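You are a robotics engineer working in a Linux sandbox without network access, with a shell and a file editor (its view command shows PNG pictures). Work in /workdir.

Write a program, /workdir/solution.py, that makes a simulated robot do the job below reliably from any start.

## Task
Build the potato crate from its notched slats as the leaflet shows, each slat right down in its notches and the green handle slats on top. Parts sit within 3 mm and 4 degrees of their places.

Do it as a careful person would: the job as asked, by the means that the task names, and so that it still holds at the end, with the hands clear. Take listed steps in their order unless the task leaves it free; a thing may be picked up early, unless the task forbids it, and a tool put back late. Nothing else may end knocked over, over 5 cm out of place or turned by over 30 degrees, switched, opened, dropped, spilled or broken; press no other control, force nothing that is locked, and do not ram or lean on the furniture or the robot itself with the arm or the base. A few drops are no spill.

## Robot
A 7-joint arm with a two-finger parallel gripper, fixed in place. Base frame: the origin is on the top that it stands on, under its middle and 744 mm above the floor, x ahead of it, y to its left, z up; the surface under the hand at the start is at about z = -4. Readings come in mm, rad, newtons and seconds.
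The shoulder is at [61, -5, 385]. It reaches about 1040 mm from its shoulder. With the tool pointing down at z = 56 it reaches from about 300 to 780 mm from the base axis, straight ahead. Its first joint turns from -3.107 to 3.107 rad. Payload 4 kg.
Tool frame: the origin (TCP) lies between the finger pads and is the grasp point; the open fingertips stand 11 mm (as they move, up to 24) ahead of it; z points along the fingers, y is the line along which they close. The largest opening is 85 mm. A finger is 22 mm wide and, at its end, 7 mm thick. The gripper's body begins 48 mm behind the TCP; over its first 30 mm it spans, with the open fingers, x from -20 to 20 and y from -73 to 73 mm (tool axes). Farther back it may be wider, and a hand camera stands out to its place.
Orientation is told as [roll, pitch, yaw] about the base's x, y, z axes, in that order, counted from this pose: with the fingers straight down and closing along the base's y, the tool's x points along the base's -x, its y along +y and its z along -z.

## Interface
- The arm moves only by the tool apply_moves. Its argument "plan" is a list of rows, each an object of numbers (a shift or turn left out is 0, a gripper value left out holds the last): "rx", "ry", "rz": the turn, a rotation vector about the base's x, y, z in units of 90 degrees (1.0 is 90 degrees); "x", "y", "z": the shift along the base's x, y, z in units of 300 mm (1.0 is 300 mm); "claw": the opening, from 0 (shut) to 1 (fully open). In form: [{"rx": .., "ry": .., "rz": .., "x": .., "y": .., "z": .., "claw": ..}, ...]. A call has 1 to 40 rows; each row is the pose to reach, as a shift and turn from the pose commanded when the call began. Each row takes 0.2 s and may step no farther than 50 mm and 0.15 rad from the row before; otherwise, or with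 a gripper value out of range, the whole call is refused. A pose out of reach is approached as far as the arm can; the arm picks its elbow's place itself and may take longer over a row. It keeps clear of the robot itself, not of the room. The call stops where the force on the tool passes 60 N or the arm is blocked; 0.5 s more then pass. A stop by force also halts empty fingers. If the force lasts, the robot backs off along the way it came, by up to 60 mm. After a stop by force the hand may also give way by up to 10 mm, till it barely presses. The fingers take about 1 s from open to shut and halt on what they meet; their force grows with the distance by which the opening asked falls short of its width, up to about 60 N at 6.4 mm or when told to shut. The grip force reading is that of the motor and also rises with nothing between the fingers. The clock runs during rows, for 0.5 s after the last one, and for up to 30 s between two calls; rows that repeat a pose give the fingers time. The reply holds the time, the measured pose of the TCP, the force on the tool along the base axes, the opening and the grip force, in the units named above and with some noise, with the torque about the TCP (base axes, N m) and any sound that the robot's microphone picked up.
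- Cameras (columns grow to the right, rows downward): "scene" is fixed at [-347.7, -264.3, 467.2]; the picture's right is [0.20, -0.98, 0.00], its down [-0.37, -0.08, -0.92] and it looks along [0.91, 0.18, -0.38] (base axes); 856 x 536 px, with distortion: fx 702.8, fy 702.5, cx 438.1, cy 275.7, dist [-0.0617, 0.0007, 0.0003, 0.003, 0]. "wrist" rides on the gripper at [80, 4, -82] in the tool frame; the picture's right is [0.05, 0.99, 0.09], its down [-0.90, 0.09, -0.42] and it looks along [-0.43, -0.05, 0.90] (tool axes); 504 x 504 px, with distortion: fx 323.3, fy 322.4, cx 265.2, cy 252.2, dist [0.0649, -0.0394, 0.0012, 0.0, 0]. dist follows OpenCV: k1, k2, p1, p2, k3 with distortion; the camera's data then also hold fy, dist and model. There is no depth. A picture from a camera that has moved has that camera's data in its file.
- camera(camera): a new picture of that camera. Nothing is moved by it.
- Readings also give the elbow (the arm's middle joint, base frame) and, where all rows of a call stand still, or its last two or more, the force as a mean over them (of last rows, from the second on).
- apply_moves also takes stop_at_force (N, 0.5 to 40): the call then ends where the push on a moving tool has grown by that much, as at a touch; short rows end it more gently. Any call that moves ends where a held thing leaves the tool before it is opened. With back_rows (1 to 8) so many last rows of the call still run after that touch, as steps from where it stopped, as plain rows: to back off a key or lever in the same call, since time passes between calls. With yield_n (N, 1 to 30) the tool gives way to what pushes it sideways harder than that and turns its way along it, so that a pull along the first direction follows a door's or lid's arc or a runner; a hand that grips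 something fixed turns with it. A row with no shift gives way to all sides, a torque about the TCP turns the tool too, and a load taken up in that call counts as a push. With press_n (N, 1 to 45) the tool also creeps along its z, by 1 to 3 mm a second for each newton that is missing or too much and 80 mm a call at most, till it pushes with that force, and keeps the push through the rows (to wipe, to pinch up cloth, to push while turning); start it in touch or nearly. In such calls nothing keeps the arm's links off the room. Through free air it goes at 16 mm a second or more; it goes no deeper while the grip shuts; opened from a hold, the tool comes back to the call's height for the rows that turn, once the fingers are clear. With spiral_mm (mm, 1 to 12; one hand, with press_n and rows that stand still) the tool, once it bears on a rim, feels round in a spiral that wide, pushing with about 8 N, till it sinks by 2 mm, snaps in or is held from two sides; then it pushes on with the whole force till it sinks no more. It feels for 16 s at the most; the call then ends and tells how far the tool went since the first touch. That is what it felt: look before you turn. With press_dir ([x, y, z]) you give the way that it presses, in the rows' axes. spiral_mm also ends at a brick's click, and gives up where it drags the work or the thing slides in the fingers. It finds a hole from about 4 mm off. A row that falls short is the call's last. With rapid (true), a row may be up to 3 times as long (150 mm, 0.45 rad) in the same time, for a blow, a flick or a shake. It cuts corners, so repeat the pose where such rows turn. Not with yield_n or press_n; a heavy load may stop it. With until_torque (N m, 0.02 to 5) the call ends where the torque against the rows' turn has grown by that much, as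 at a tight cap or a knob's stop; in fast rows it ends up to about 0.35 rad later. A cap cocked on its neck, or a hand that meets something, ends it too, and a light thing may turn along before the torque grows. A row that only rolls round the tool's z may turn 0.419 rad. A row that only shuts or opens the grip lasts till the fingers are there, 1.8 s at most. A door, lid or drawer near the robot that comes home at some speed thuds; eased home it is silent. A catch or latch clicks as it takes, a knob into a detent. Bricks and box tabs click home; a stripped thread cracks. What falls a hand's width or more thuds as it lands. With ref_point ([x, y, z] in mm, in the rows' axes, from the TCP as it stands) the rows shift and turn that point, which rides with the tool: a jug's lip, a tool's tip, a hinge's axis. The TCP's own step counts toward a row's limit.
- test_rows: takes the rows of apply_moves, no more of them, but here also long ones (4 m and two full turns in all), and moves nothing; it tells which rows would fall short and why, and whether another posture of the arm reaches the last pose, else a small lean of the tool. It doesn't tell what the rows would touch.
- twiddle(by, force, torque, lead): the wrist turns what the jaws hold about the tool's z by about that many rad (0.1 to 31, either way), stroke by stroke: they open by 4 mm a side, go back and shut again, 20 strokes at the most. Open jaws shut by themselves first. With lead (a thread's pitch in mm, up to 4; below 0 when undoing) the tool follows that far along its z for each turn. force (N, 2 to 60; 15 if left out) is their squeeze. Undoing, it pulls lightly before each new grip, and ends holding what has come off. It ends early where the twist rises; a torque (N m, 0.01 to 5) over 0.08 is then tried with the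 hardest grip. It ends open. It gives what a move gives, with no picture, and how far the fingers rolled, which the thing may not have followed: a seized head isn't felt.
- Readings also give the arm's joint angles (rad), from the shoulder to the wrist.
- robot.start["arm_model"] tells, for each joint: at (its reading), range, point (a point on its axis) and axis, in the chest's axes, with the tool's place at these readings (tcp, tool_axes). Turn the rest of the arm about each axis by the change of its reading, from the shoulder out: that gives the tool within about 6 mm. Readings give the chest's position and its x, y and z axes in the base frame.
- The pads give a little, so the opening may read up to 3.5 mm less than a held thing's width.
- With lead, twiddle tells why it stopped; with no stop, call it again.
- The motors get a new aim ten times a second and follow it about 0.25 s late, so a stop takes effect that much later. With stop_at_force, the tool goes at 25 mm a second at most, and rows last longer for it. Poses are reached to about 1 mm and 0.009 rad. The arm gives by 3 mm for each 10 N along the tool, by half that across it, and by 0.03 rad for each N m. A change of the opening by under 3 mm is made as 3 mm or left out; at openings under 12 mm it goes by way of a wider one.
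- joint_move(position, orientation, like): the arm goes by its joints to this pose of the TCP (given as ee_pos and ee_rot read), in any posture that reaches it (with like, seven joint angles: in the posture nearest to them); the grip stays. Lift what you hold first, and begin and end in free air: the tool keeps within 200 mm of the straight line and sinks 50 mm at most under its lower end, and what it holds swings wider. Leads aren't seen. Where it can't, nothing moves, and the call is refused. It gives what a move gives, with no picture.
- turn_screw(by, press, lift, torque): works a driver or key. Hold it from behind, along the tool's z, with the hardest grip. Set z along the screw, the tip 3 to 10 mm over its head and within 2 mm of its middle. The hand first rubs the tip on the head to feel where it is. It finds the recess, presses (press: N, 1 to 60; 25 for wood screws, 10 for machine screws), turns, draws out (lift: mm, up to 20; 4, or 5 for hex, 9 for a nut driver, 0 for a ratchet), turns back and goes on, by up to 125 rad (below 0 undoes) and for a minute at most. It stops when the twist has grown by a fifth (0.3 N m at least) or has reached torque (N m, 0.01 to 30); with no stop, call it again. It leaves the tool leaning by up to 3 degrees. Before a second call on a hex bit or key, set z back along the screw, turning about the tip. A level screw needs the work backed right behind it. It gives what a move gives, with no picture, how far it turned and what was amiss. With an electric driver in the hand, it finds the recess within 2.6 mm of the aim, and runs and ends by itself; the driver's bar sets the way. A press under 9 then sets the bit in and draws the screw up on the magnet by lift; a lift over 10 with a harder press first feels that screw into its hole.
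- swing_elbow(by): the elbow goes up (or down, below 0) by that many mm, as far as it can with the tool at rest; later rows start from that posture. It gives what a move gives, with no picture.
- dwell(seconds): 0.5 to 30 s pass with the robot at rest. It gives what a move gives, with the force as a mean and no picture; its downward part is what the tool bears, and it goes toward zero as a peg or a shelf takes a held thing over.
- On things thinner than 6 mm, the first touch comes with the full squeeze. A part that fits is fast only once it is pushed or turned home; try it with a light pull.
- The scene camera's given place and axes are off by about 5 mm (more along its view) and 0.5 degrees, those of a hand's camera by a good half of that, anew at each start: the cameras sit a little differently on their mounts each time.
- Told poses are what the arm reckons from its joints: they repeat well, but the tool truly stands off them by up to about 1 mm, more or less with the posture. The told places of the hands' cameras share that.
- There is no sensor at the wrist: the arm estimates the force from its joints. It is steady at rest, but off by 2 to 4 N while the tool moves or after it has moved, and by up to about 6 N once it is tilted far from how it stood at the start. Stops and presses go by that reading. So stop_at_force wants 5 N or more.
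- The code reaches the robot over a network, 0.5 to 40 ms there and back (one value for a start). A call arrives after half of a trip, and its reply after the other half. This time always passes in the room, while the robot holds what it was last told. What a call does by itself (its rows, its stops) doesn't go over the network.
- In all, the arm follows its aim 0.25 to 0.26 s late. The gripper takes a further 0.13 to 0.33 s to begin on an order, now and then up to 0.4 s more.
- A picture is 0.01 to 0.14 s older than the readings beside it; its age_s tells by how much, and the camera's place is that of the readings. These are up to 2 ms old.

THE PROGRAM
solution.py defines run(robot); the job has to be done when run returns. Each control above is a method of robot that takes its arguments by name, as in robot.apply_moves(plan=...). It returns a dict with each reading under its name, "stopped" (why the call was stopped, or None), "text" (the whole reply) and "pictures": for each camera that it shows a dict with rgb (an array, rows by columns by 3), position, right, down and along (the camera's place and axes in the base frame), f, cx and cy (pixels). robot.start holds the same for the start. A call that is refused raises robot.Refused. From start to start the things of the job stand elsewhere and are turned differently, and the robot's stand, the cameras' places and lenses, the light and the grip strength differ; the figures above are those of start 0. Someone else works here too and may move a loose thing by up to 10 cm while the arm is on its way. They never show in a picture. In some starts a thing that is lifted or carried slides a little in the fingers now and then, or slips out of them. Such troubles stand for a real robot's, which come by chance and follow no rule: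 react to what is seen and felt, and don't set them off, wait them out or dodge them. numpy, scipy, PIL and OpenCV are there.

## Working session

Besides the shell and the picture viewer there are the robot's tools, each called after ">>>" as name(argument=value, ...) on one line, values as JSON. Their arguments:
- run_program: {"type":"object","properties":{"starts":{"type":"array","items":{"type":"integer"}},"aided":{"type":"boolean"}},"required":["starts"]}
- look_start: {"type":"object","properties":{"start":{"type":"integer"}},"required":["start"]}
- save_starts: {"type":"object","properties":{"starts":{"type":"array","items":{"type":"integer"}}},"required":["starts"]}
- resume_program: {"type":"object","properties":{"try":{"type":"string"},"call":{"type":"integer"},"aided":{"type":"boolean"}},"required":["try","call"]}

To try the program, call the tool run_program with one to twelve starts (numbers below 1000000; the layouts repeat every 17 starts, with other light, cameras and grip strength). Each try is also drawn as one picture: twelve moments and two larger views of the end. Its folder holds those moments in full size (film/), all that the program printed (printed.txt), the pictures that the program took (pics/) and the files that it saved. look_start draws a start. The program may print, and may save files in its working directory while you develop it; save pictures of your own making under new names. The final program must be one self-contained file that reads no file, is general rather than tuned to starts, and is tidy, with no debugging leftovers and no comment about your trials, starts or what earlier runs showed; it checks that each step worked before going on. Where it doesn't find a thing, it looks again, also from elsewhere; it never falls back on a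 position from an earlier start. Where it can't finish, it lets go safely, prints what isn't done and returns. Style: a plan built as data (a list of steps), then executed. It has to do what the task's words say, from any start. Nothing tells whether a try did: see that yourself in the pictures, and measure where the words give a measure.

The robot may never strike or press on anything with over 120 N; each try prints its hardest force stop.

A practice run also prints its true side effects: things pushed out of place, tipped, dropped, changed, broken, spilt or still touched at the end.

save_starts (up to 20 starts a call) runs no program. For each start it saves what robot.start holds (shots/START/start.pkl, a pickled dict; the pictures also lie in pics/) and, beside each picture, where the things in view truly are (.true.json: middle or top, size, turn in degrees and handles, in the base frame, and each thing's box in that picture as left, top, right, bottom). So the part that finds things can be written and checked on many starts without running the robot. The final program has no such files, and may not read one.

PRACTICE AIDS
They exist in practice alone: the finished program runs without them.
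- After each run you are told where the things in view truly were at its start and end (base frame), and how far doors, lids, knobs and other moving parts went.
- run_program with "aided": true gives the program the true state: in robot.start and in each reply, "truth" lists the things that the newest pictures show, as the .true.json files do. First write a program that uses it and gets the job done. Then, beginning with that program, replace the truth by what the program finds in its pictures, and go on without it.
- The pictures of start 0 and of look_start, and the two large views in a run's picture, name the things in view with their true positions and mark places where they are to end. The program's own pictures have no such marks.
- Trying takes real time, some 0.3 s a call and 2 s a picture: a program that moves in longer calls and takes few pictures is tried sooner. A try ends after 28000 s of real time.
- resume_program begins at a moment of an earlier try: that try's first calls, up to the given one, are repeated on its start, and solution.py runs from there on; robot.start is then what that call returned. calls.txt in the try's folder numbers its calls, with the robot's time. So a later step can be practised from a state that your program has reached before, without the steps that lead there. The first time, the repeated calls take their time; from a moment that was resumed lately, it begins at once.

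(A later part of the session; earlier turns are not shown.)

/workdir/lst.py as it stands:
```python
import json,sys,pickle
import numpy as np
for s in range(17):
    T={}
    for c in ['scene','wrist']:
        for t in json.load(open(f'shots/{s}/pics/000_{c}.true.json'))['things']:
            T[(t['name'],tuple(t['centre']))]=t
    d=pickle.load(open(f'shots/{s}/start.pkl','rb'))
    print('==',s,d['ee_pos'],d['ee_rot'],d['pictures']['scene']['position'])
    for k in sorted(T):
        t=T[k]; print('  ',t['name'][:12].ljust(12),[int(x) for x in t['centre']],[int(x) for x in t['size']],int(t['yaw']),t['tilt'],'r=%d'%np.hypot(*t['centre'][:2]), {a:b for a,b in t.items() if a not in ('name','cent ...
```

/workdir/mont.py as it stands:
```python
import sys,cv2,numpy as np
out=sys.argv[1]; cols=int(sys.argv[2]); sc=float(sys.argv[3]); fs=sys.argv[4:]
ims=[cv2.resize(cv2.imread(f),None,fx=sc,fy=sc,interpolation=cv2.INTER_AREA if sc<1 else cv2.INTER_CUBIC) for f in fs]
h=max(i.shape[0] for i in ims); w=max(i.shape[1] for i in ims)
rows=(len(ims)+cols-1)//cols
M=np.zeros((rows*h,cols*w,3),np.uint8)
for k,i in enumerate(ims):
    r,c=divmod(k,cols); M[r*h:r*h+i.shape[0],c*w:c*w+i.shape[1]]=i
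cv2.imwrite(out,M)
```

View /workdir/runs/002_start2/pics/000_scene.png

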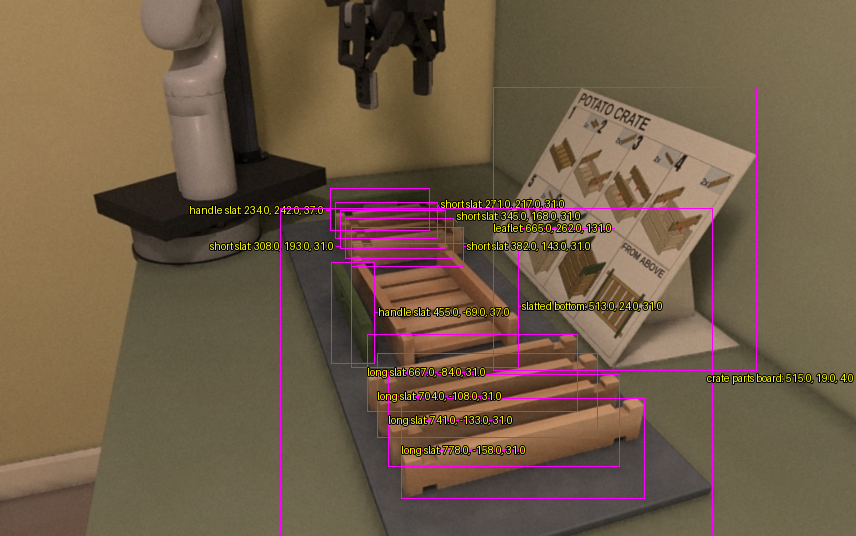

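```bash
cd /workdir; sed -i 's/for s in range(17):/for s in map(int,sys.argv[1:]):/' lst.py; python3 lst.py 17 34 51 68 33 32; python3 lst.py $(seq 17 33) | awk '$0 ~ /==/ {print} $0 ~ / (90|[1-9][0-9]?) r=/ {print}'; python3 mont.py /tmp/m.png 4 0.9 shots/{1,3,7,8,10,11,12,13}/pics/000_wrist.png
```

```text
== 17 [520.6, 243.0, 286.6] [0.0, -0.002, -0.002] [-1077.7  -209.2   731.2]
   crate parts  [536, 90, 1] [793, 319, 11] -138 0 r=543 
   handle slat  [463, 171, 36] [198, 14, 58] -138 0 r=493 
   handle slat  [816, 300, 36] [198, 14, 58] -48 0 r=869 
   long slat    [211, -190, 3] [271, 14, 45] 130 90 r=283 
   long slat    [324, -135, 30] [271, 14, 45] 146 0 r=351 
   long slat    [370, -59, 30] [271, 14, 45] -48 0 r=374 
   long slat    [402, -30, 30] [271, 14, 45] -48 0 r=403 
   short slat   [686, 184, 30] [198, 14, 45] -48 0 r=710 
   short slat   [700, 242, 30] [198, 14, 45] 127 0 r=740 
   short slat   [751, 242, 30] [198, 14, 45] -48 0 r=789 
   short slat   [783, 271, 30] [198, 14, 45] -48 0 r=828 
   slatted bott [535, 64, 30] [271, 163, 45] -129 0 r=538 
== 34 [320.8, 438.9, 266.8] [0.002, 0.0, -0.002] [-2157.5  -354.2  1187.2]
   handle slat  [463, 171, 36] [198, 14, 58] -138 0 r=493 
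   handle slat  [816, 300, 36] [198, 14, 58] -48 0 r=869 
   long slat    [203, -195, 3] [271, 14, 45] 129 90 r=281 
   long slat    [324, -135, 30] [271, 14, 45] 146 0 r=351 
   long slat    [370, -59, 30] [271, 14, 45] -48 0 r=374 
   long slat    [402, -30, 30] [271, 14, 45] -48 0 r=403 
   short slat   [686, 184, 30] [198, 14, 45] -48 0 r=710 
   short slat   [700, 242, 30] [198, 14, 45] 127 0 r=740 
   short slat   [751, 242, 30] [198, 14, 45] -48 0 r=789 
   short slat   [783, 271, 30] [198, 14, 45] -48 0 r=828 
   slatted bott [535, 64, 30] [271, 163, 45] -129 0 r=538 
== 51 [451.0, 88.5, 364.8] [-0.002, -0.002, -0.002] [ 186.3  276.8 1042.2]
   crate parts  [536, 90, 1] [793, 319, 11] -138 0 r=543 
   handle slat  [463, 171, 36] [198, 14, 58] -138 0 r=493 
   handle slat  [816, 300, 36] [198, 14, 58] -48 0 r=869 
   leaflet      [708, -127, 128] [420, 193, 265] -138 0 r=719 
   long slat    [205, -195, 3] [271, 14, 45] 132 90 r=282 
   long slat    [324, -135, 30] [271, 14, 45] 146 0 r=351 
   long slat    [370, -59, 30] [271, 14, 45] -48 0 r=374 
   long slat    [402, -30, 30] [271, 14, 45] -48 0 r=403 
   short slat   [686, 184, 30] [198, 14, 45] -48 0 r=710 
   short slat   [700, 242, 30] [198, 14, 45] 127 0 r=740 
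   short slat   [751, 242, 30] [198, 14, 45] -48 0 r=789 
   short slat   [783, 271, 30] [198, 14, 45] -48 0 r=828 
   slatted bott [535, 64, 30] [271, 163, 45] -129 0 r=538 
== 68 [518.6, -162.6, 266.4] [0.0, 0.0, 0.0] [-1082.6  -229.8   734.7]
   crate parts  [536, 90, 1] [793, 319, 11] -138 0 r=543 
   handle slat  [463, 171, 36] [198, 14, 58] -138 0 r=493 
   handle slat  [816, 300, 36] [198, 14, 58] -48 0 r=869 
   leaflet      [708, -127, 128] [420, 193, 265] -138 0 r=719 
   long slat    [203, -198, 3] [271, 14, 45] 130 90 r=283 
   long slat    [324, -135, 30] [271, 14, 45] 146 0 r=351 
   long slat    [370, -59, 30] [271, 14, 45] -48 0 r=374 
   long slat    [402, -30, 30] [271, 14, 45] -48 0 r=403 
   short slat   [686, 184, 30] [198, 14, 45] -48 0 r=710 
   short slat   [700, 242, 30] [198, 14, 45] 127 0 r=740 
   short slat   [751, 242, 30] [198, 14, 45] -48 0 r=789 
   short slat   [783, 271, 30] [198, 14, 45] -48 0 r=828 
   slatted bott [535, 64, 30] [271, 163, 45] -129 0 r=538 
== 33 [504.0, 97.2, 292.0] [0.0, 0.0, -0.002] [ 957.2 -787.1  454.4]
   crate parts  [563, -6, 5] [795, 300, 11] -34 0 r=563 
   handle slat  [289, 212, 40] [200, 15, 58] 56 0 r=358 
   handle slat  [505, -91, 40] [200, 15, 58] -34 0 r=513 
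   leaflet      [718, 213, 132] [420, 193, 265] -34 0 r=748 
   long slat    [677, -161, 33] [273, 15, 46] 59 0 r=695 
   long slat    [748, -130, 33] [273, 15, 46] 56 0 r=759 
   long slat    [818, -160, 33] [273, 15, 46] -131 0 r=833 
   long slat    [821, -270, 33] [273, 15, 46] -124 0 r=864 
   short slat   [325, 188, 33] [200, 15, 46] 56 0 r=375 
   short slat   [361, 164, 33] [200, 15, 46] 56 0 r=396 
   short slat   [397, 139, 33] [200, 15, 46] 56 0 r=420 
   short slat   [433, 115, 33] [200, 15, 46] 56 0 r=448 
   slatted bott [578, 17, 33] [273, 165, 46] -34 0 r=578 
== 32 [496.5, -221.4, 335.8] [0.0, -0.002, 0.0] [-2096.7  -169.9   991.7]
   crate parts  [538, 8, -4] [811, 307, 12] -147 0 r=538 
   handle slat  [480, 96, 29] [187, 14, 55] -147 0 r=489 
   handle slat  [852, 177, 29] [187, 14, 55] -57 0 r=870 
   leaflet      [663, -232, 123] [420, 193, 265] -147 0 r=702 
   long slat    [192, -167, 23] [255, 14, 43] 122 0 r=254 
   long slat    [309, -140, 23] [255, 14, 43] -57 0 r=339 
   long slat    [346, -116, 23] [255, 14, 43] -57 0 r=364 
   long slat    [384, -92, 23] [255, 14, 43] -57 0 r=394 
   short slat   [703, 80, 23] [187, 14, 43] -57 0 r=707 
   short slat   [740, 104, 23] [187, 14, 43] -57 0 r=747 
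   short slat   [778, 129, 23] [187, 14, 43] -57 0 r=788 
   short slat   [815, 153, 23] [187, 14, 43] -57 0 r=829 
   slatted bott [553, -17, 23] [255, 154, 43] -147 0 r=553 
== 17 [520.6, 243.0, 286.6] [0.0, -0.002, -0.002] [-1077.7  -209.2   731.2]
   long slat    [211, -190, 3] [271, 14, 45] 130 90 r=283 
== 18 [438.9, 320.4, 260.1] [0.0, 0.0, -0.002] [ 801.7 -814.2  392.3]
== 19 [524.2, -75.6, 346.7] [0.0, -0.002, 0.002] [ 829.  -763.4  341.3]
== 20 [458.2, -221.8, 345.7] [0.0, 0.0, -0.002] [-1116.1  -206.7   693.8]
== 21 [498.6, -215.8, 319.2] [0.0, 0.0, 0.0] [350.3 862.  669.6]
== 22 [377.1, -320.0, 277.5] [0.002, 0.001, -0.003] [ 628.1 -964.8  531.9]
== 23 [433.8, 288.7, 288.0] [-0.002, 0.002, 0.002] [1263.5 -914.8  569.7]
== 24 [490.5, 233.5, 317.7] [0.0, 0.0, 0.0] [557.8 662.9 911.4]
== 25 [356.8, -343.9, 308.7] [0.002, 0.002, -0.002] [ 789.5 -925.9  553.2]
== 26 [539.8, -61.1, 338.7] [0.0, 0.0, -0.001] [ 444.   273.2 1011.1]
== 27 [322.7, 437.5, 279.8] [0.0, 0.0, -0.002] [-490.4 -477.5  487.1]
== 28 [485.5, -64.9, 339.2] [0.0, -0.002, -0.002] [1282.6 -263.7  457.5]
== 29 [461.8, 285.1, 362.3] [0.0, 0.002, 0.002] [-1586.7   436.2   736.3]
== 30 [465.7, 222.0, 367.1] [0.0, 0.0, 0.0] [363.  859.9 774.5]
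== 31 [440.4, 201.7, 260.7] [0.0, 0.0, 0.002] [ 1066.  -1108.1   559.4]
== 32 [496.5, -221.4, 335.8] [0.0, -0.002, 0.0] [-2096.7  -169.9   991.7]
== 33 [504.0, 97.2, 292.0] [0.0, 0.0, -0.002] [ 957.2 -787.1  454.4]
```

View /tmp/m.png

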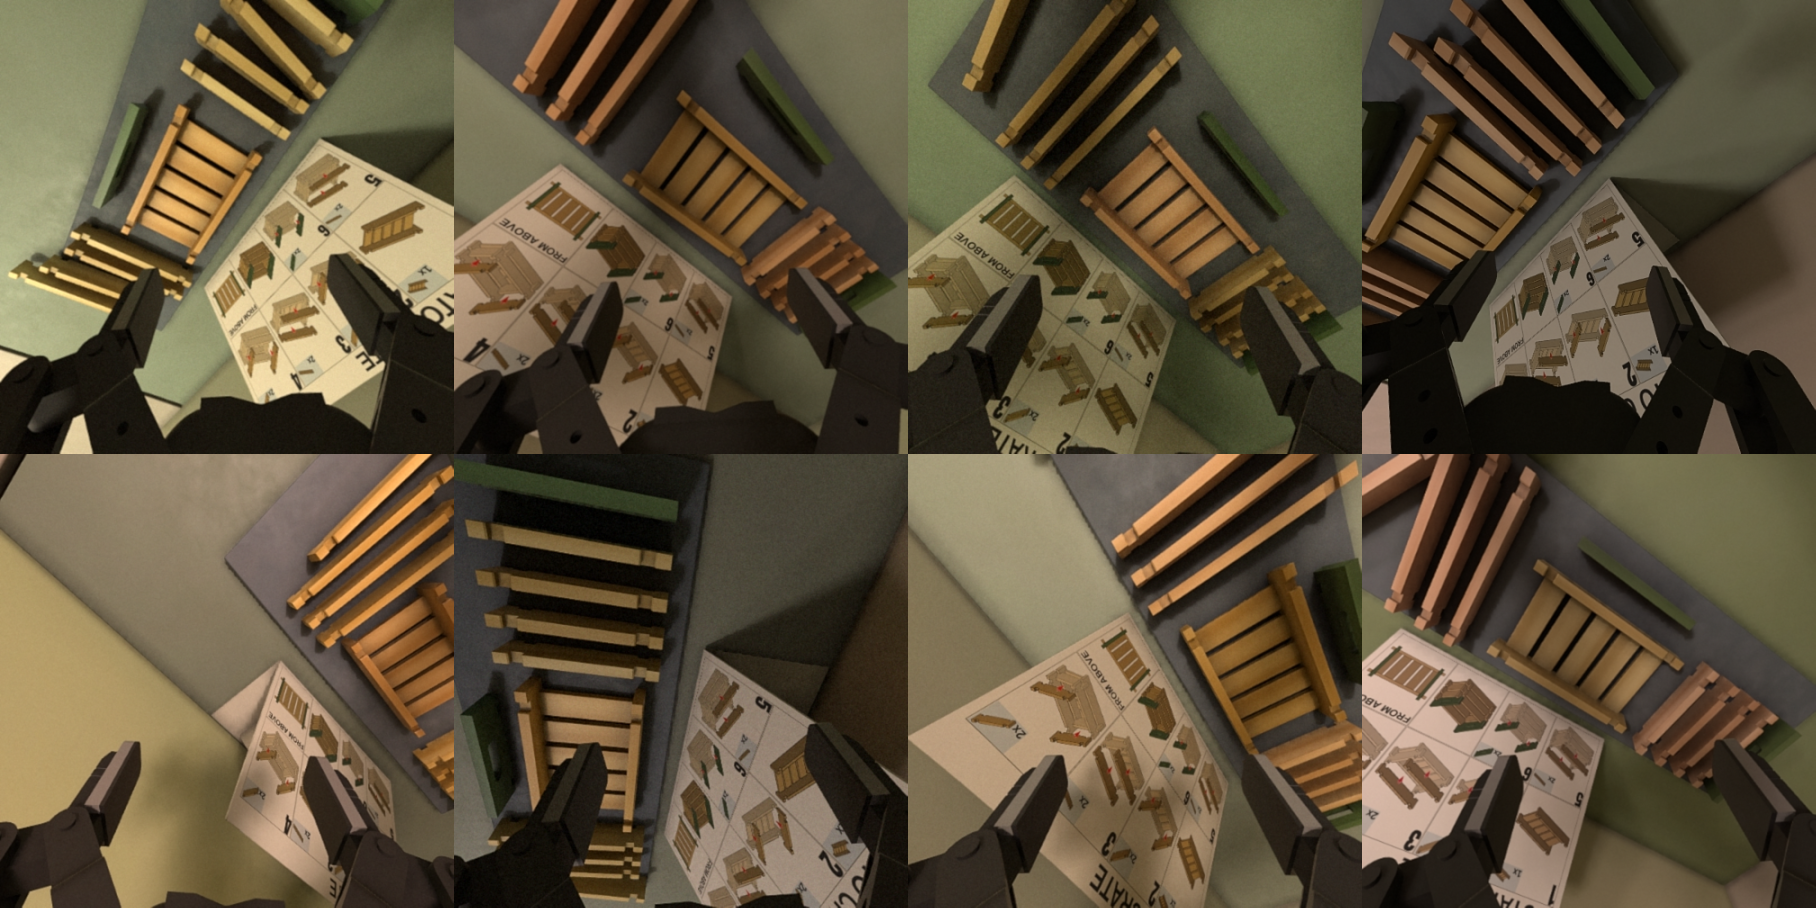

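```bash
cd /workdir; cat > camvar.py <<'E'
import pickle,glob,numpy as np
R0=np.diag([-1.,1,-1])
for s in sorted(int(x.split('/')[1]) for x in glob.glob('shots/*')):
    d=pickle.load(open(f'shots/{s}/start.pkl','rb'))
    p=d['pictures']['wrist']
    pos=R0.T@(p['position']-d['ee_pos']); al=R0.T@p['along']; r=R0.T@p['right']
    tilt=np.degrees(np.arctan2(-al[0],al[2])); top=np.degrees(np.arctan(p['cy']/p['f']))-tilt
    print(s,pos.round(0),'tilt %.0f top %.0f'%(tilt,top),'xmax %.0f'%(pos[0]+(-pos[2]-5)*np.tan(np.radians(top))),al[1].round(2),r[0].round(2),p['f'],p['rgb'].shape[:2],p['dist'][:2],np.round(d['joint angles'],1))
E
python3 camvar.py; pip list 2>/dev/null | head -40; which gcc g++ cc
```

```text
0 [ 81.   4. -82.] tilt 26 top 12 xmax 98 -0.05 0.05 323.3 (504, 504) [ 0.0649 -0.0394] [ 0.2  0.6  0.8  1.6 -0.5  1.1 -2.5]
1 [ 76.  -6. -82.] tilt 25 top 19 xmax 102 -0.05 -0.1 252.5 (504, 504) [ 0.0677 -0.0204] [-0.3  0.4 -0.8  1.7  0.3  1.2  2.6]
2 [ 86.   5. -86.] tilt 29 top 12 xmax 103 -0.06 0.03 278.8 (504, 504) [ 0.0636 -0.0331] [ 0.4  0.6  0.9  1.5 -0.5  1.3 -2.6]
3 [ 79.  -2. -86.] tilt 24 top 20 xmax 108 -0.02 -0.08 264.5 (504, 504) [ 0.0624 -0.0106] [-0.7  0.7 -1.2  1.6  0.7  1.3  2.5]
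4 [ 77.   4. -82.] tilt 24 top 17 xmax 101 -0.05 0.06 293.7 (504, 504) [0.037  0.0031] [ 0.1  0.6 -0.5  1.5  0.3  1.1  2.4]
5 [ 75.  -2. -82.] tilt 23 top 14 xmax 94 0.01 -0.07 321.3 (504, 504) [ 0.0281 -0.0177] [ 0.7  0.9  1.5  1.5 -0.9  1.5 -2.4]
6 [ 76.   1. -83.] tilt 26 top 15 xmax 98 -0.01 0.01 272.3 (504, 504) [ 0.0519 -0.025 ] [-0.4  0.7 -1.   1.4  0.5  1.3  2.6]
7 [ 75.  -2. -83.] tilt 24 top 15 xmax 96 -0.0 0.04 305.3 (504, 504) [0.0411 0.0024] [-0.6  0.5 -1.3  1.7  0.5  1.3  2.4]
8 [ 84.   0. -81.] tilt 30 top 16 xmax 106 0.03 0.1 244.2 (504, 504) [ 0.0759 -0.0117] [-0.   0.5 -0.6  1.7  0.3  1.   2.4]
9 [ 83.   2. -86.] tilt 28 top 14 xmax 103 0.04 -0.04 287.5 (504, 504) [ 0.0432 -0.0136] [-0.7  0.8 -1.2  1.6  0.7  1.3  2.5]
10 [ 85.  -6. -84.] tilt 24 top 20 xmax 114 0.0 0.07 260.1 (504, 504) [ 0.0742 -0.0315] [-0.3  0.5  0.5  1.4 -0.2  1.3 -2.4]
11 [ 83.  -2. -81.] tilt 29 top 12 xmax 98 -0.01 -0.08 307.2 (504, 504) [ 0.0462 -0.0203] [ 0.9  0.5 -0.2  1.6  0.1  1.1  2.1]
12 [ 78.   0. -81.] tilt 22 top 25 xmax 114 -0.02 -0.02 245.8 (504, 504) [ 0.0596 -0.0027] [ 0.   0.6  0.7  1.5 -0.4  1.2 -2.4]
13 [ 80.  -1. -80.] tilt 23 top 17 xmax 103 -0.07 -0.11 294.8 (504, 504) [ 0.0072 -0.0069] [-0.2  0.5 -0.8  1.6  0.4  1.3  2.4]
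14 [ 76.  -3. -83.] tilt 28 top 15 xmax 97 -0.02 0.06 270.6 (504, 504) [ 0.0151 -0.0077] [-0.7  0.5  0.1  1.4 -0.   1.2 -2.3]
15 [ 82.   4. -81.] tilt 21 top 23 xmax 114 0.06 0.03 259.8 (504, 504) [ 0.0758 -0.0289] [-0.1  0.5 -0.7  1.8  0.4  1.   2.4]
16 [ 85.   4. -83.] tilt 28 top 14 xmax 104 -0.07 0.04 292.2 (504, 504) [-0.0005 -0.0238] [-0.   0.6  0.7  1.5 -0.4  1.2 -2.4]
17 [ 80.  -6. -80.] tilt 27 top 13 xmax 98 -0.01 0.08 295.8 (504, 504) [ 0.0459 -0.0144] [ 0.2  0.7 -0.5  1.4  0.3  1.2  2.4]
18 [ 83.   3. -85.] tilt 28 top 12 xmax 100 0.0 -0.06 296.4 (504, 504) [ 0.0788 -0.0227] [ 0.6  0.6 -0.2  1.5  0.1  1.   2.3]
19 [ 75.   6. -81.] tilt 21 top 21 xmax 104 -0.07 -0.08 280.1 (504, 504) [ 0.0448 -0.0024] [ 0.4  0.5  0.9  1.5 -0.4  1.3 -2.6]
20 [ 78.   6. -83.] tilt 25 top 15 xmax 99 -0.02 -0.02 309.3 (504, 504) [ 0.0618 -0.0261] [-0.2  0.4  0.5  1.6 -0.2  1.2 -2.4]
21 [ 74.   3. -80.] tilt 25 top 14 xmax 92 0.0 0.08 310.9 (504, 504) [ 0.07   -0.0275] [-0.1  0.5  0.5  1.5 -0.3  1.2 -2.4]
22 [ 83.  -2. -86.] tilt 25 top 16 xmax 105 0.06 0.03 296.5 (504, 504) [ 0.0235 -0.018 ] [-0.7  0.5  0.1  1.7 -0.1  1.  -2.3]
23 [ 82.   3. -86.] tilt 24 top 18 xmax 109 0.07 0.01 271.6 (504, 504) [ 0.0304 -0.0231] [ 0.5  0.5 -0.2  1.6  0.1  1.1  2.4]
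24 [ 79.   2. -81.] tilt 22 top 18 xmax 104 -0.01 0.01 304.9 (504, 504) [0.009  0.0033] [ 0.2  0.6 -0.5  1.5  0.3  1.2  2.4]
25 [ 84.   5. -87.] tilt 27 top 14 xmax 104 -0.03 0.01 279.8 (504, 504) [ 0.0441 -0.0346] [-0.8  0.4  0.1  1.6 -0.   1.1 -2.2]
26 [ 79.   3. -84.] tilt 25 top 21 xmax 108 0.01 -0.01 251.8 (504, 504) [ 0.0363 -0.0099] [ 0.4  0.6  0.9  1.5 -0.4  1.3 -2.6]
27 [ 83.  -3. -85.] tilt 28 top 15 xmax 104 -0.01 -0.03 268.1 (504, 504) [0.0149 0.0115] [ 0.9  0.6 -0.2  1.5  0.1  1.1  2. ]
28 [ 82.  -4. -85.] tilt 28 top 16 xmax 104 -0.01 0.08 258.2 (504, 504) [0.0148 0.0043] [ 0.5  0.4  0.9  1.7 -0.4  1.2 -2.6]
29 [ 78.  -5. -86.] tilt 28 top 16 xmax 101 0.05 0.1 262.3 (504, 504) [ 0.025  -0.0013] [ 0.4  0.5 -0.3  1.4  0.2  1.3  2.4]
30 [ 76.  -0. -83.] tilt 25 top 15 xmax 97 0.0 0.09 309.8 (504, 504) [ 0.0217 -0.0189] [ 0.1  0.5 -0.6  1.5  0.3  1.3  2.4]
31 [ 77.   4. -84.] tilt 22 top 19 xmax 103 -0.01 0.07 272.0 (504, 504) [ 0.0669 -0.0249] [ 0.1  0.5 -0.5  1.8  0.3  0.9  2.4]
32 [ 75.   2. -80.] tilt 25 top 18 xmax 99 -0.02 0.05 283.5 (504, 504) [ 0.0625 -0.0123] [-0.1  0.5  0.6  1.5 -0.3  1.2 -2.4]
33 [ 77.  -5. -81.] tilt 28 top 13 xmax 95 0.01 -0.08 285.7 (504, 504) [0.0061 0.007 ] [-0.4  0.6 -0.9  1.6  0.6  1.2  2.4]
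34 [ 78.   3. -82.] tilt 30 top 11 xmax 93 0.02 0.08 296.5 (504, 504) [ 0.0177 -0.011 ] [ 0.9  0.6 -0.1  1.5  0.1  1.1  2. ]
51 [ 78.   4. -80.] tilt 26 top 15 xmax 99 0.03 0.03 297.1 (504, 504) [ 0.0667 -0.0239] [-0.4  0.4 -0.8  1.7  0.3  1.2  2.6]
68 [ 78.  -5. -83.] tilt 22 top 22 xmax 110 0.04 0.09 258.5 (504, 504) [ 0.0674 -0.012 ] [ 0.1  0.6  0.7  1.6 -0.4  1.1 -2.4]which: no gcc in (/usr/local/sbin:/usr/local/bin:/usr/sbin:/usr/bin:/sbin:/bin)
which: no g++ in (/usr/local/sbin:/usr/local/bin:/usr/sbin:/usr/bin:/sbin:/bin)
which: no cc in (/usr/local/sbin:/usr/local/bin:/usr/sbin:/usr/bin:/sbin:/bin)
```

```bash
mkdir -p /workdir/dev; cd /workdir; cat > dev/mlib.py <<'E'
import pickle, time
import numpy as np, cv2
from scipy.spatial.transform import Rotation as Rot
R0=np.diag([-1.,1,-1])
def rv(v): return Rot.from_rotvec(v).as_matrix()
def rz(a): return rv([0,0,a])
def unit(v): v=np.asarray(v,float); return v/np.linalg.norm(v)
class Arm:
    def __init__(s,robot):
        s.r=robot; s.log=[]; s.take(robot.start); s.cp,s.cR=s.p.copy(),s.R.copy()
        w=robot.start['pictures']['wrist']
        s.camR=s.R.T@np.c_[w['right'],w['down'],w['along']]; s.camp=s.R.T@(w['position']-s.p)
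    def take(s,d):
        s.d=d; s.p=np.array(d['ee_pos']); s.R=Rot.from_euler('xyz',d['ee_rot']).as_matrix()@R0
    def go(s,p=None,R=None,claw=None,step=40,hold=0,**kw):
        p=s.cp if p is None else np.asarray(p,float); R=s.cR if R is None else R
        dp=p-s.cp; dr=Rot.from_matrix(R@s.cR.T).as_rotvec()
        n=int(max(1,np.ceil(np.linalg.norm(dp)/step),np.ceil(np.linalg.norm(dr)/0.13)))
        rows=[]
        for k in list(range(1,n+1))+[n]*hold:
            a=dp*k/n/300; b=dr*k/n/(np.pi/2)
            row=dict(x=a[0],y=a[1],z=a[2],rx=b[0],ry=b[1],rz=b[2])
            if claw is not None: row['claw']=claw/85
            rows.append({k:float(v) for k,v in row.items()})
        d=s.r.apply_moves(plan=rows,**kw); s.take(d); s.cp,s.cR=p,R
        if d['stopped']: s.cp,s.cR=s.p.copy(),s.R.copy()
        print('go',p.round(1),'err',(s.p-p).round(1),Rot.from_matrix(s.R@R.T).as_rotvec().round(3),'F',d['ft_force'],'gap',d['finger_gap'],d['gripper_force'],'q',np.round(d['joint angles'],2),d['stopped'],'t',d['time_s'],list(d.get('pictures',{})))
        return d
    def view(s,pos,target,up):
        a=unit(np.asarray(target,float)-pos); r=unit(np.cross(a,up)); dn=np.cross(a,r)
        R=np.c_[r,dn,a]@s.camR.T
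        R=Rot.from_matrix(R).as_matrix()
        return np.asarray(pos)-R@s.camp,R
    def snap(s,cam='wrist',tag=''):
        d=s.r.camera(camera=cam); s.log.append((tag,dict(d))); return d
    def save(s): pickle.dump((dict(s.r.start),s.log),open('log.pkl','wb'))
E
cat dev/mlib.py > solution.py; cat >> solution.py <<'E'
def run(robot):
    A=Arm(robot); T=robot.start['truth']; print(T)
    if isinstance(T,dict): T=T.get('things',T)
    g=lambda n:[t for t in T if t['name']==n]
    lf=g('leaflet')[0]; b=g('slatted bottom')[0]; bc=np.array(b['centre']); lc=np.array(lf['centre'])
    n=unit((bc-lc)*[1,1,0])
    c=lc+n*40
    d=A.go(*A.view(c+n*270+[0,0,190],c+[0,0,50],[0,0,-1])); print(d['text']); print(d.keys())
    d=A.snap(); print(d['text']); print(d.keys())
    a=np.radians(b['yaw']); u=np.array([np.cos(a),np.sin(a),0]); v=np.array([-u[1],u[0],0])
    A.go(bc+[0,0,200],rz(a)@R0); A.snap()
    A.go(bc+[0,0,200],rz(a+np.pi/2)@R0); A.snap()
    A.go(bc+[0,0,60]+u*70,rz(a+np.pi/2)@R0); A.snap(); A.snap('scene')
    A.go(bc+[0,0,200],rz(a)@R0)
    L=sorted(g('long slat'),key=lambda t:t['centre'][0])[0]; c=np.array(L['centre']); a=np.radians(L['yaw'])
    A.go(c+[0,0,120],rz(a)@R0,claw=32); A.snap()
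    A.go(c+[0,0,60]); A.snap()
    A.go(c+[0,0,14],step=10,stop_at_force=8); A.snap(); A.snap('scene')
    d=A.go(claw=0,hold=3); print(d['text']); A.snap(); A.snap('scene')
    d=A.go(c+[0,0,150],hold=2); print(d['text']); A.snap(); A.snap('scene')
    sc=robot.start['pictures']['scene']
    A.go([650,-330,300],rz(a)@R0); A.snap('scene')
    A.go([780,-400,380],rz(a)@rv([0.6,0,0])@R0); A.snap('scene'); A.snap()
    A.go([780,-400,380],rz(a)@rv([0.6,0,0])@rz(-np.pi/2)@R0); A.snap('scene'); A.snap()
    A.save()
E
```

```text
(no output)
```

>>> run_program(starts=[2], aided=true)

```text
start 2: the program ran to its end; ended at 33 s after 31 calls; force stops 0; side effects: crate slat41 is still touched; picture: runs/004_start2/film.png
truly, at the start (base frame, mm): slatted bottom middle [513.0, 24.0, 31.0], turned -32.0 degrees; short slat middle [271.0, 217.0, 31.0], turned 56.0 degrees; short slat middle [308.0, 193.0, 31.0], turned 56.0 degrees; long slat middle [778.0, -158.0, 31.0], turned 56.0 degrees; long slat middle [741.0, -133.0, 31.0], turned 56.0 degrees; short slat middle [345.0, 168.0, 31.0], turned 56.0 degrees; short slat middle [382.0, 143.0, 31.0], turned 56.0 degrees; long slat middle [704.0, -108.0, 31.0], turned 56.0 degrees; long slat middle [667.0, -84.0, 31.0], turned 56.0 degrees; handle slat middle [234.0, 242.0, 37.0], turned 56.0 degrees; handle slat middle [455.0, -69.0, 37.0], turned -34.0 degrees; crate parts board middle [515.0, 19.0, 4.0], turned -34.0 degrees; leaflet middle [665.0, 262.0, 131.0], turned -37.0 degrees
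truly, at the end (base frame, mm): slatted bottom middle [513.0, 24.0, 31.0], turned -32.0 degrees; short slat middle [271.0, 217.0, 31.0], turned 56.0 degrees; long slat middle [778.0, -158.0, 31.0], turned 56.0 degrees; long slat middle [741.0, -133.0, 31.0], turned 56.0 degrees; short slat middle [382.0, 143.0, 31.0], turned 56.0 degrees; long slat middle [704.0, -108.0, 31.0], turned 56.0 degrees; long slat middle [656.0, -334.0, 291.0], turned 47.0 degrees; handle slat middle [234.0, 242.0, 37.0], turned 56.0 degrees; handle slat middle [455.0, -69.0, 37.0], turned -34.0 degrees
 [572.4 -13.1  91. ] err [0.5 0.6 0.5] [ 0.002  0.001 -0.001] F [-0.7, -1.1, 1.4] gap 85.1 0.1 q [ 0.31  0.94  0.56  1.63 -0.67  0.77 -1.56] None t 10.9 []
go [513.  24. 231.] err [-0.1 -0.4 -0.4] [-0.001 -0.001  0.001] F [-0.9, 0.6, -1.0] gap 85.1 0.1 q [ 0.74  0.79  1.16  1.78 -0.8   1.14 -3.01] None t 14.9 []
go [667. -84. 151.] err [ 0.1 -0.2 -0.2] [-0.001  0.003 -0.   ] F [-1.3, 0.2, -0.1] gap 31.8 0.1 q [ 0.16  1.03  0.67  1.18 -0.62  1.13 -1.64] None t 18.2 []
go [667. -84.  91.] err [ 0.7 -1.  -0.2] [-0.002  0.001 -0.002] F [0.2, -0.8, 0.5] gap 31.8 0.0 q [ 0.15  1.12  0.63  1.2  -0.66  1.03 -1.62] None t 19.4 []
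go [667. -84.  45.] err [ 0.4 -0.3 -0.8] [-0.001  0.003 -0.002] F [-0.7, -2.7, -0.1] gap 31.8 0.0 q [ 0.14  1.19  0.6   1.19 -0.69  0.96 -1.61] None t 21.9 []
go [667. -84.  45.] err [ 0.5 -0.3 -0.6] [-0.002  0.001 -0.002] F [-0.5, -2.8, 0.0] gap 13.7 67.8 q [ 0.14  1.19  0.6   1.19 -0.69  0.96 -1.61] None t 24.2 []
time_s: 24.2
ee_pos: [667.5, -84.3, 44.4]
ee_rot: [0.0, 0.002, 0.975]
ft_force: [-0.5, -2.8, 0.0]
mean force: [-0.64, -2.76, -0.1]
moment: [0.39, -0.06, -0.13]
finger_gap: 13.7
gripper_force: 67.8
joint angles: [0.138, 1.19, 0.6, 1.192, -0.693, 0.96, -1.607]
elbow: [449.0, 46.9, 538.1]
joints allow a turn about the tool's z of: [1.571, -5.585]
chest position: [0.1, 0.2, 384.6]
chest axes: [[1.0, 0.0, 0.0], [0.0, 1.0, 0.0], [0.0, 0.0, 1.0]]
go [667. -84. 181.] err [ 0.2 -0.4  0.8] [-0.002  0.004  0.001] F [0.1, -0.5, -2.8] gap 13.7 68.0 q [ 0.17  1.    0.69  1.15 -0.61  1.19 -1.66] None t 26.0 []
time_s: 26.0
ee_pos: [667.2, -84.4, 181.8]
ee_rot: [0.002, 0.004, 0.978]
ft_force: [0.1, -0.5, -2.8]
mean force: [0.12, -0.72, -2.0]
moment: [-0.08, -0.01, -0.01]
finger_gap: 13.7
gripper_force: 68.0
joint angles: [0.168, 0.995, 0.691, 1.152, -0.609, 1.194, -1.658]
elbow: [411.1, 53.0, 610.8]
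joints allow a turn about the tool's z of: [1.571, -5.585]
chest position: [0.1, 0.2, 384.6]
chest axes: [[1.0, 0.0, 0.0], [0.0, 1.0, 0.0], [0.0, 0.0, 1.0]]
go [ 650. -330.  300.] err [ 0.2 -0.3  0.3] [-0.002  0.004  0.001] F [-0.2, -0.2, -0.1] gap 13.7 67.6 q [-0.36  1.06  0.67  0.52 -0.57  1.66 -1.49] None t 28.9 []
go [ 780. -400.  380.] err [-121.    65.6  -74.4] [-0.312 -0.465  0.   ] F [-1.0, -0.8, 0.6] gap 13.7 68.5 q [-0.5   1.23  0.63  0.04 -0.63  1.92 -1.64] None t 30.8 []
go [ 780. -400.  380.] err [-122.8   66.2  -75.5] [ 0.087 -0.533  1.379] F [-0.4, 0.5, -0.4] gap 13.7 67.7 q [-0.45  1.23  0.84  0.04 -0.74  1.93 -1.8 ] None t 32.6 []
```

```bash
cd /workdir; ls runs/004_start2 runs/004_start2/pics | head -60 | tr '\n' ' '; cut -c1-400 runs/004_start2/printed.txt | head -34; python3 mont.py /tmp/m.png 3 1.2 $(ls runs/004_start2/pics/*wrist.png | sed -n '2,10p')
```

```text
runs/004_start2: calls.txt film film.png log.pkl pics printed.txt solution.py  runs/004_start2/pics: 000_scene.json 000_scene.png 000_wrist.json 000_wrist.png 002_wrist.json 002_wrist.png 005_wrist.json 005_wrist.png 007_wrist.json 007_wrist.png 010_wrist.json 010_wrist.png 011_scene.json 011_scene.png 015_wrist.json 015_wrist.png 017_wrist.json 017_wrist.png 019_wrist.json 019_wrist.png 020_scene.json 020_scene.png 022_wrist.json 022_wrist.png 023_scene.json 023_scene.png 025_wrist.json 025_wrist.png 026_scene.json 026_scene.png 028_scene.json 028_scene.png 030_scene.json 030_scene.png 031_wrist.json 031_wrist.png 033_scene.json 033_scene.png 034_wrist.json 034_wrist.png [{'name': 'slatted bottom', 'centre': [513.0, 24.0, 31.0], 'size': [254.0, 153.0, 43.0], 'yaw': -32.0, 'tilt': 0, 'foot_top_z': [10.0, 53.0]}, {'name': 'short slat', 'centre': [271.0, 217.0, 31.0], 'size': [186.0, 14.0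, 43.0], 'yaw': 56.0, 'tilt': 0, 'foot_top_z': [10.0, 53.0]}, {'name': 'short slat', 'centre': [308.0, 193.0, 31.0], 'size': [186.0, 14.0, 43.0], 'yaw': 56.0, 'tilt': 0, 'foot_top_z'
go [562.5 101.1 295.9] err [ 0.1  0.3 -0.4] [-0.001  0.003  0.003] F [-0.8, -3.1, 0.5] gap 85.1 0.1 q [ 0.13  0.5   0.37  1.8  -0.96  0.98 -1.34] None t 2.4 []
time_s: 2.4
ee_pos: [562.6, 101.4, 295.5]
ee_rot: [0.101, -0.581, 0.969]
ft_force: [-0.8, -3.1, 0.5]
moment: [0.4, -0.28, 0.18]
finger_gap: 85.1
gripper_force: 0.1
joint angles: [0.129, 0.499, 0.374, 1.801, -0.96, 0.979, -1.344]
elbow: [262.0, 21.0, 753.1]
joints allow a turn about the tool's z of: [1.745, -6.109]
chest position: [0.1, 0.2, 384.6]
chest axes: [[1.0, 0.0, 0.0], [0.0, 1.0, 0.0], [0.0, 0.0, 1.0]]
dict_keys(['stopped', 'text', 'time_s', 'ee_pos', 'ee_rot', 'ft_force', 'moment', 'finger_gap', 'gripper_force', 'joint angles', 'elbow', "joints allow a turn about the tool's z of", 'chest position', 'chest axes', 'truth', 'pictures'])
taken
dict_keys(['stopped', 'text', 'taken', 'truth', 'pictures'])
go [513.  24. 231.] err [-0.1  0.8  0.3] [ 0.001 -0.003 -0.001] F [0.7, 1.6, 0.4] gap 85.1 0.1 q [ 0.72  0.76  1.1   1.77 -0.76  1.1  -3.06] None t 5.5 []
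go [513.  24. 231.] err [ 0.1  0.1 -0.3] [0.003 0.001 0.002] F [-1.4, -1.1, -0.1] gap 85.1 0.1 q [ 0.52  0.62  0.73  1.76 -0.49  0.95 -1.72] None t 8.8 []
go [572.4 -13.1  91. ] err [0.5 0.6 0.5] [ 0.002  0.001 -0.001] F [-0.7, -1.1, 1.4] gap 85.1 0.1 q [ 0.31  0.94  0.56  1.63 -0.67  0.77 -1.56] None t 10.9 []
go [513.  24. 231.] err [-0.1 -0.4 -0.4] [-0.001 -0.001  0.001] F [-0.9, 0.6, -1.0] gap 85.1 0.1 q [ 0.74  0.79  1.16  1.78 -0.8   1.14 -3.01] None t 14.9 []
go [667. -84. 151.] err [ 0.1 -0.2 -0.2] [-0.001  0.003 -0.   ] F [-1.3, 0.2, -0.1] gap 31.8 0.1 q [ 0.16  1.03  0.67  1.18 -0.62  1.13 -1.64] None t 18.2 []
go [667. -84.  91.] err [ 0.7 -1.  -0.2] [-0.002  0.001 -0.002] F [0.2, -0.8, 0.5] gap 31.8 0.0 q [ 0.15  1.12  0.63  1.2  -0.66  1.03 -1.62] None t 19.4 []
go [667. -84.  45.] err [ 0.4 -0.3 -0.8] [-0.001  0.003 -0.002] F [-0.7, -2.7, -0.1] gap 31.8 0.0 q [ 0.14  1.19  0.6   1.19 -0.69  0.96 -1.61] None t 21.9 []
go [667. -84.  45.] err [ 0.5 -0.3 -0.6] [-0.002  0.001 -0.002] F [-0.5, -2.8, 0.0] gap 13.7 67.8 q [ 0.14  1.19  0.6   1.19 -0.69  0.96 -1.61] None t 24.2 []
time_s: 24.2
ee_pos: [667.5, -84.3, 44.4]
ee_rot: [0.0, 0.002, 0.975]
ft_force: [-0.5, -2.8, 0.0]
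mean force: [-0.64, -2.76, -0.1]
moment: [0.39, -0.06, -0.13]
finger_gap: 13.7
gripper_force: 67.8
joint angles: [0.138, 1.19, 0.6, 1.192, -0.693, 0.96, -1.607]
```

View /tmp/m.png

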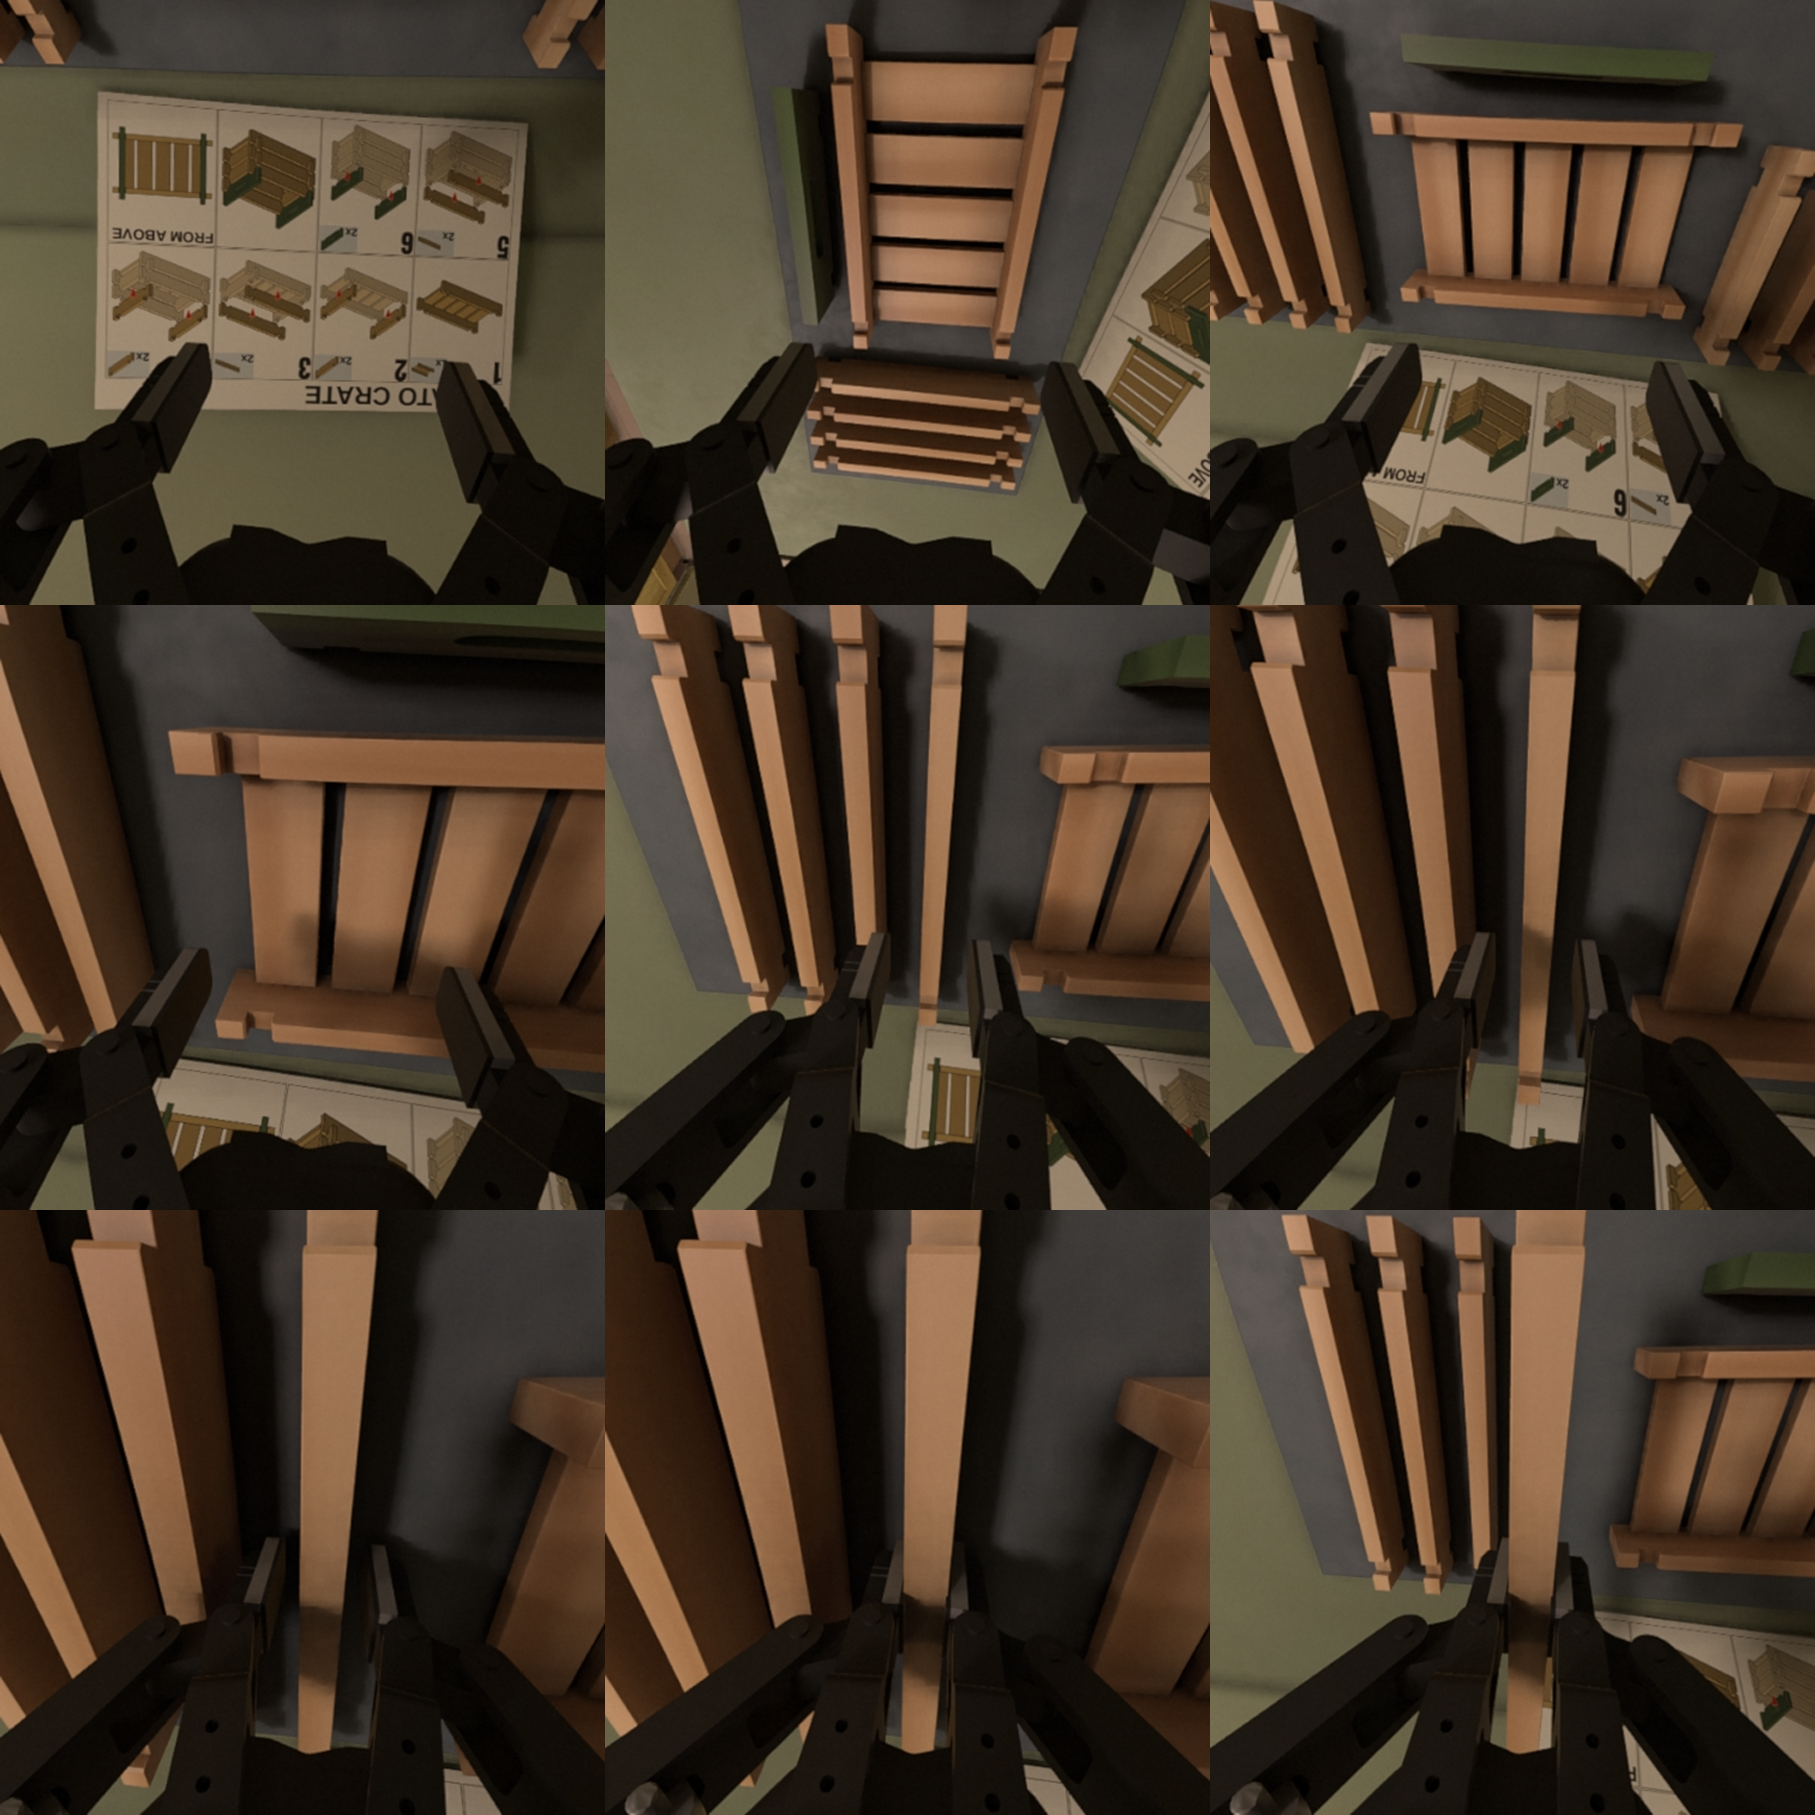

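```bash
cd /workdir; python3 - <<'E'
import cv2,numpy as np
p='runs/004_start2/pics/'
def crop(f,x0,y0,w,h,s,g=1.0): 
    im=cv2.resize(cv2.imread(p+f)[y0:y0+h,x0:x0+w],None,fx=s,fy=s,interpolation=cv2.INTER_CUBIC)
    return (255*(im/255.)**g).astype(np.uint8)
a=cv2.rotate(crop('002_wrist.png',70,70,380,280,2,.7),cv2.ROTATE_180)
b=crop('010_wrist.png',130,90,95,70,8,.7)
c=crop('010_wrist.png',165,310,95,70,8,.7)
d=cv2.resize((255*(cv2.imread(p+'026_scene.png')/255.)**.6).astype(np.uint8)[:400,200:743],(760,560))
cv2.imwrite('/tmp/m.png',np.vstack([np.hstack([a,b]),np.hstack([c,d])]))
E
```

```text
(no output)
```

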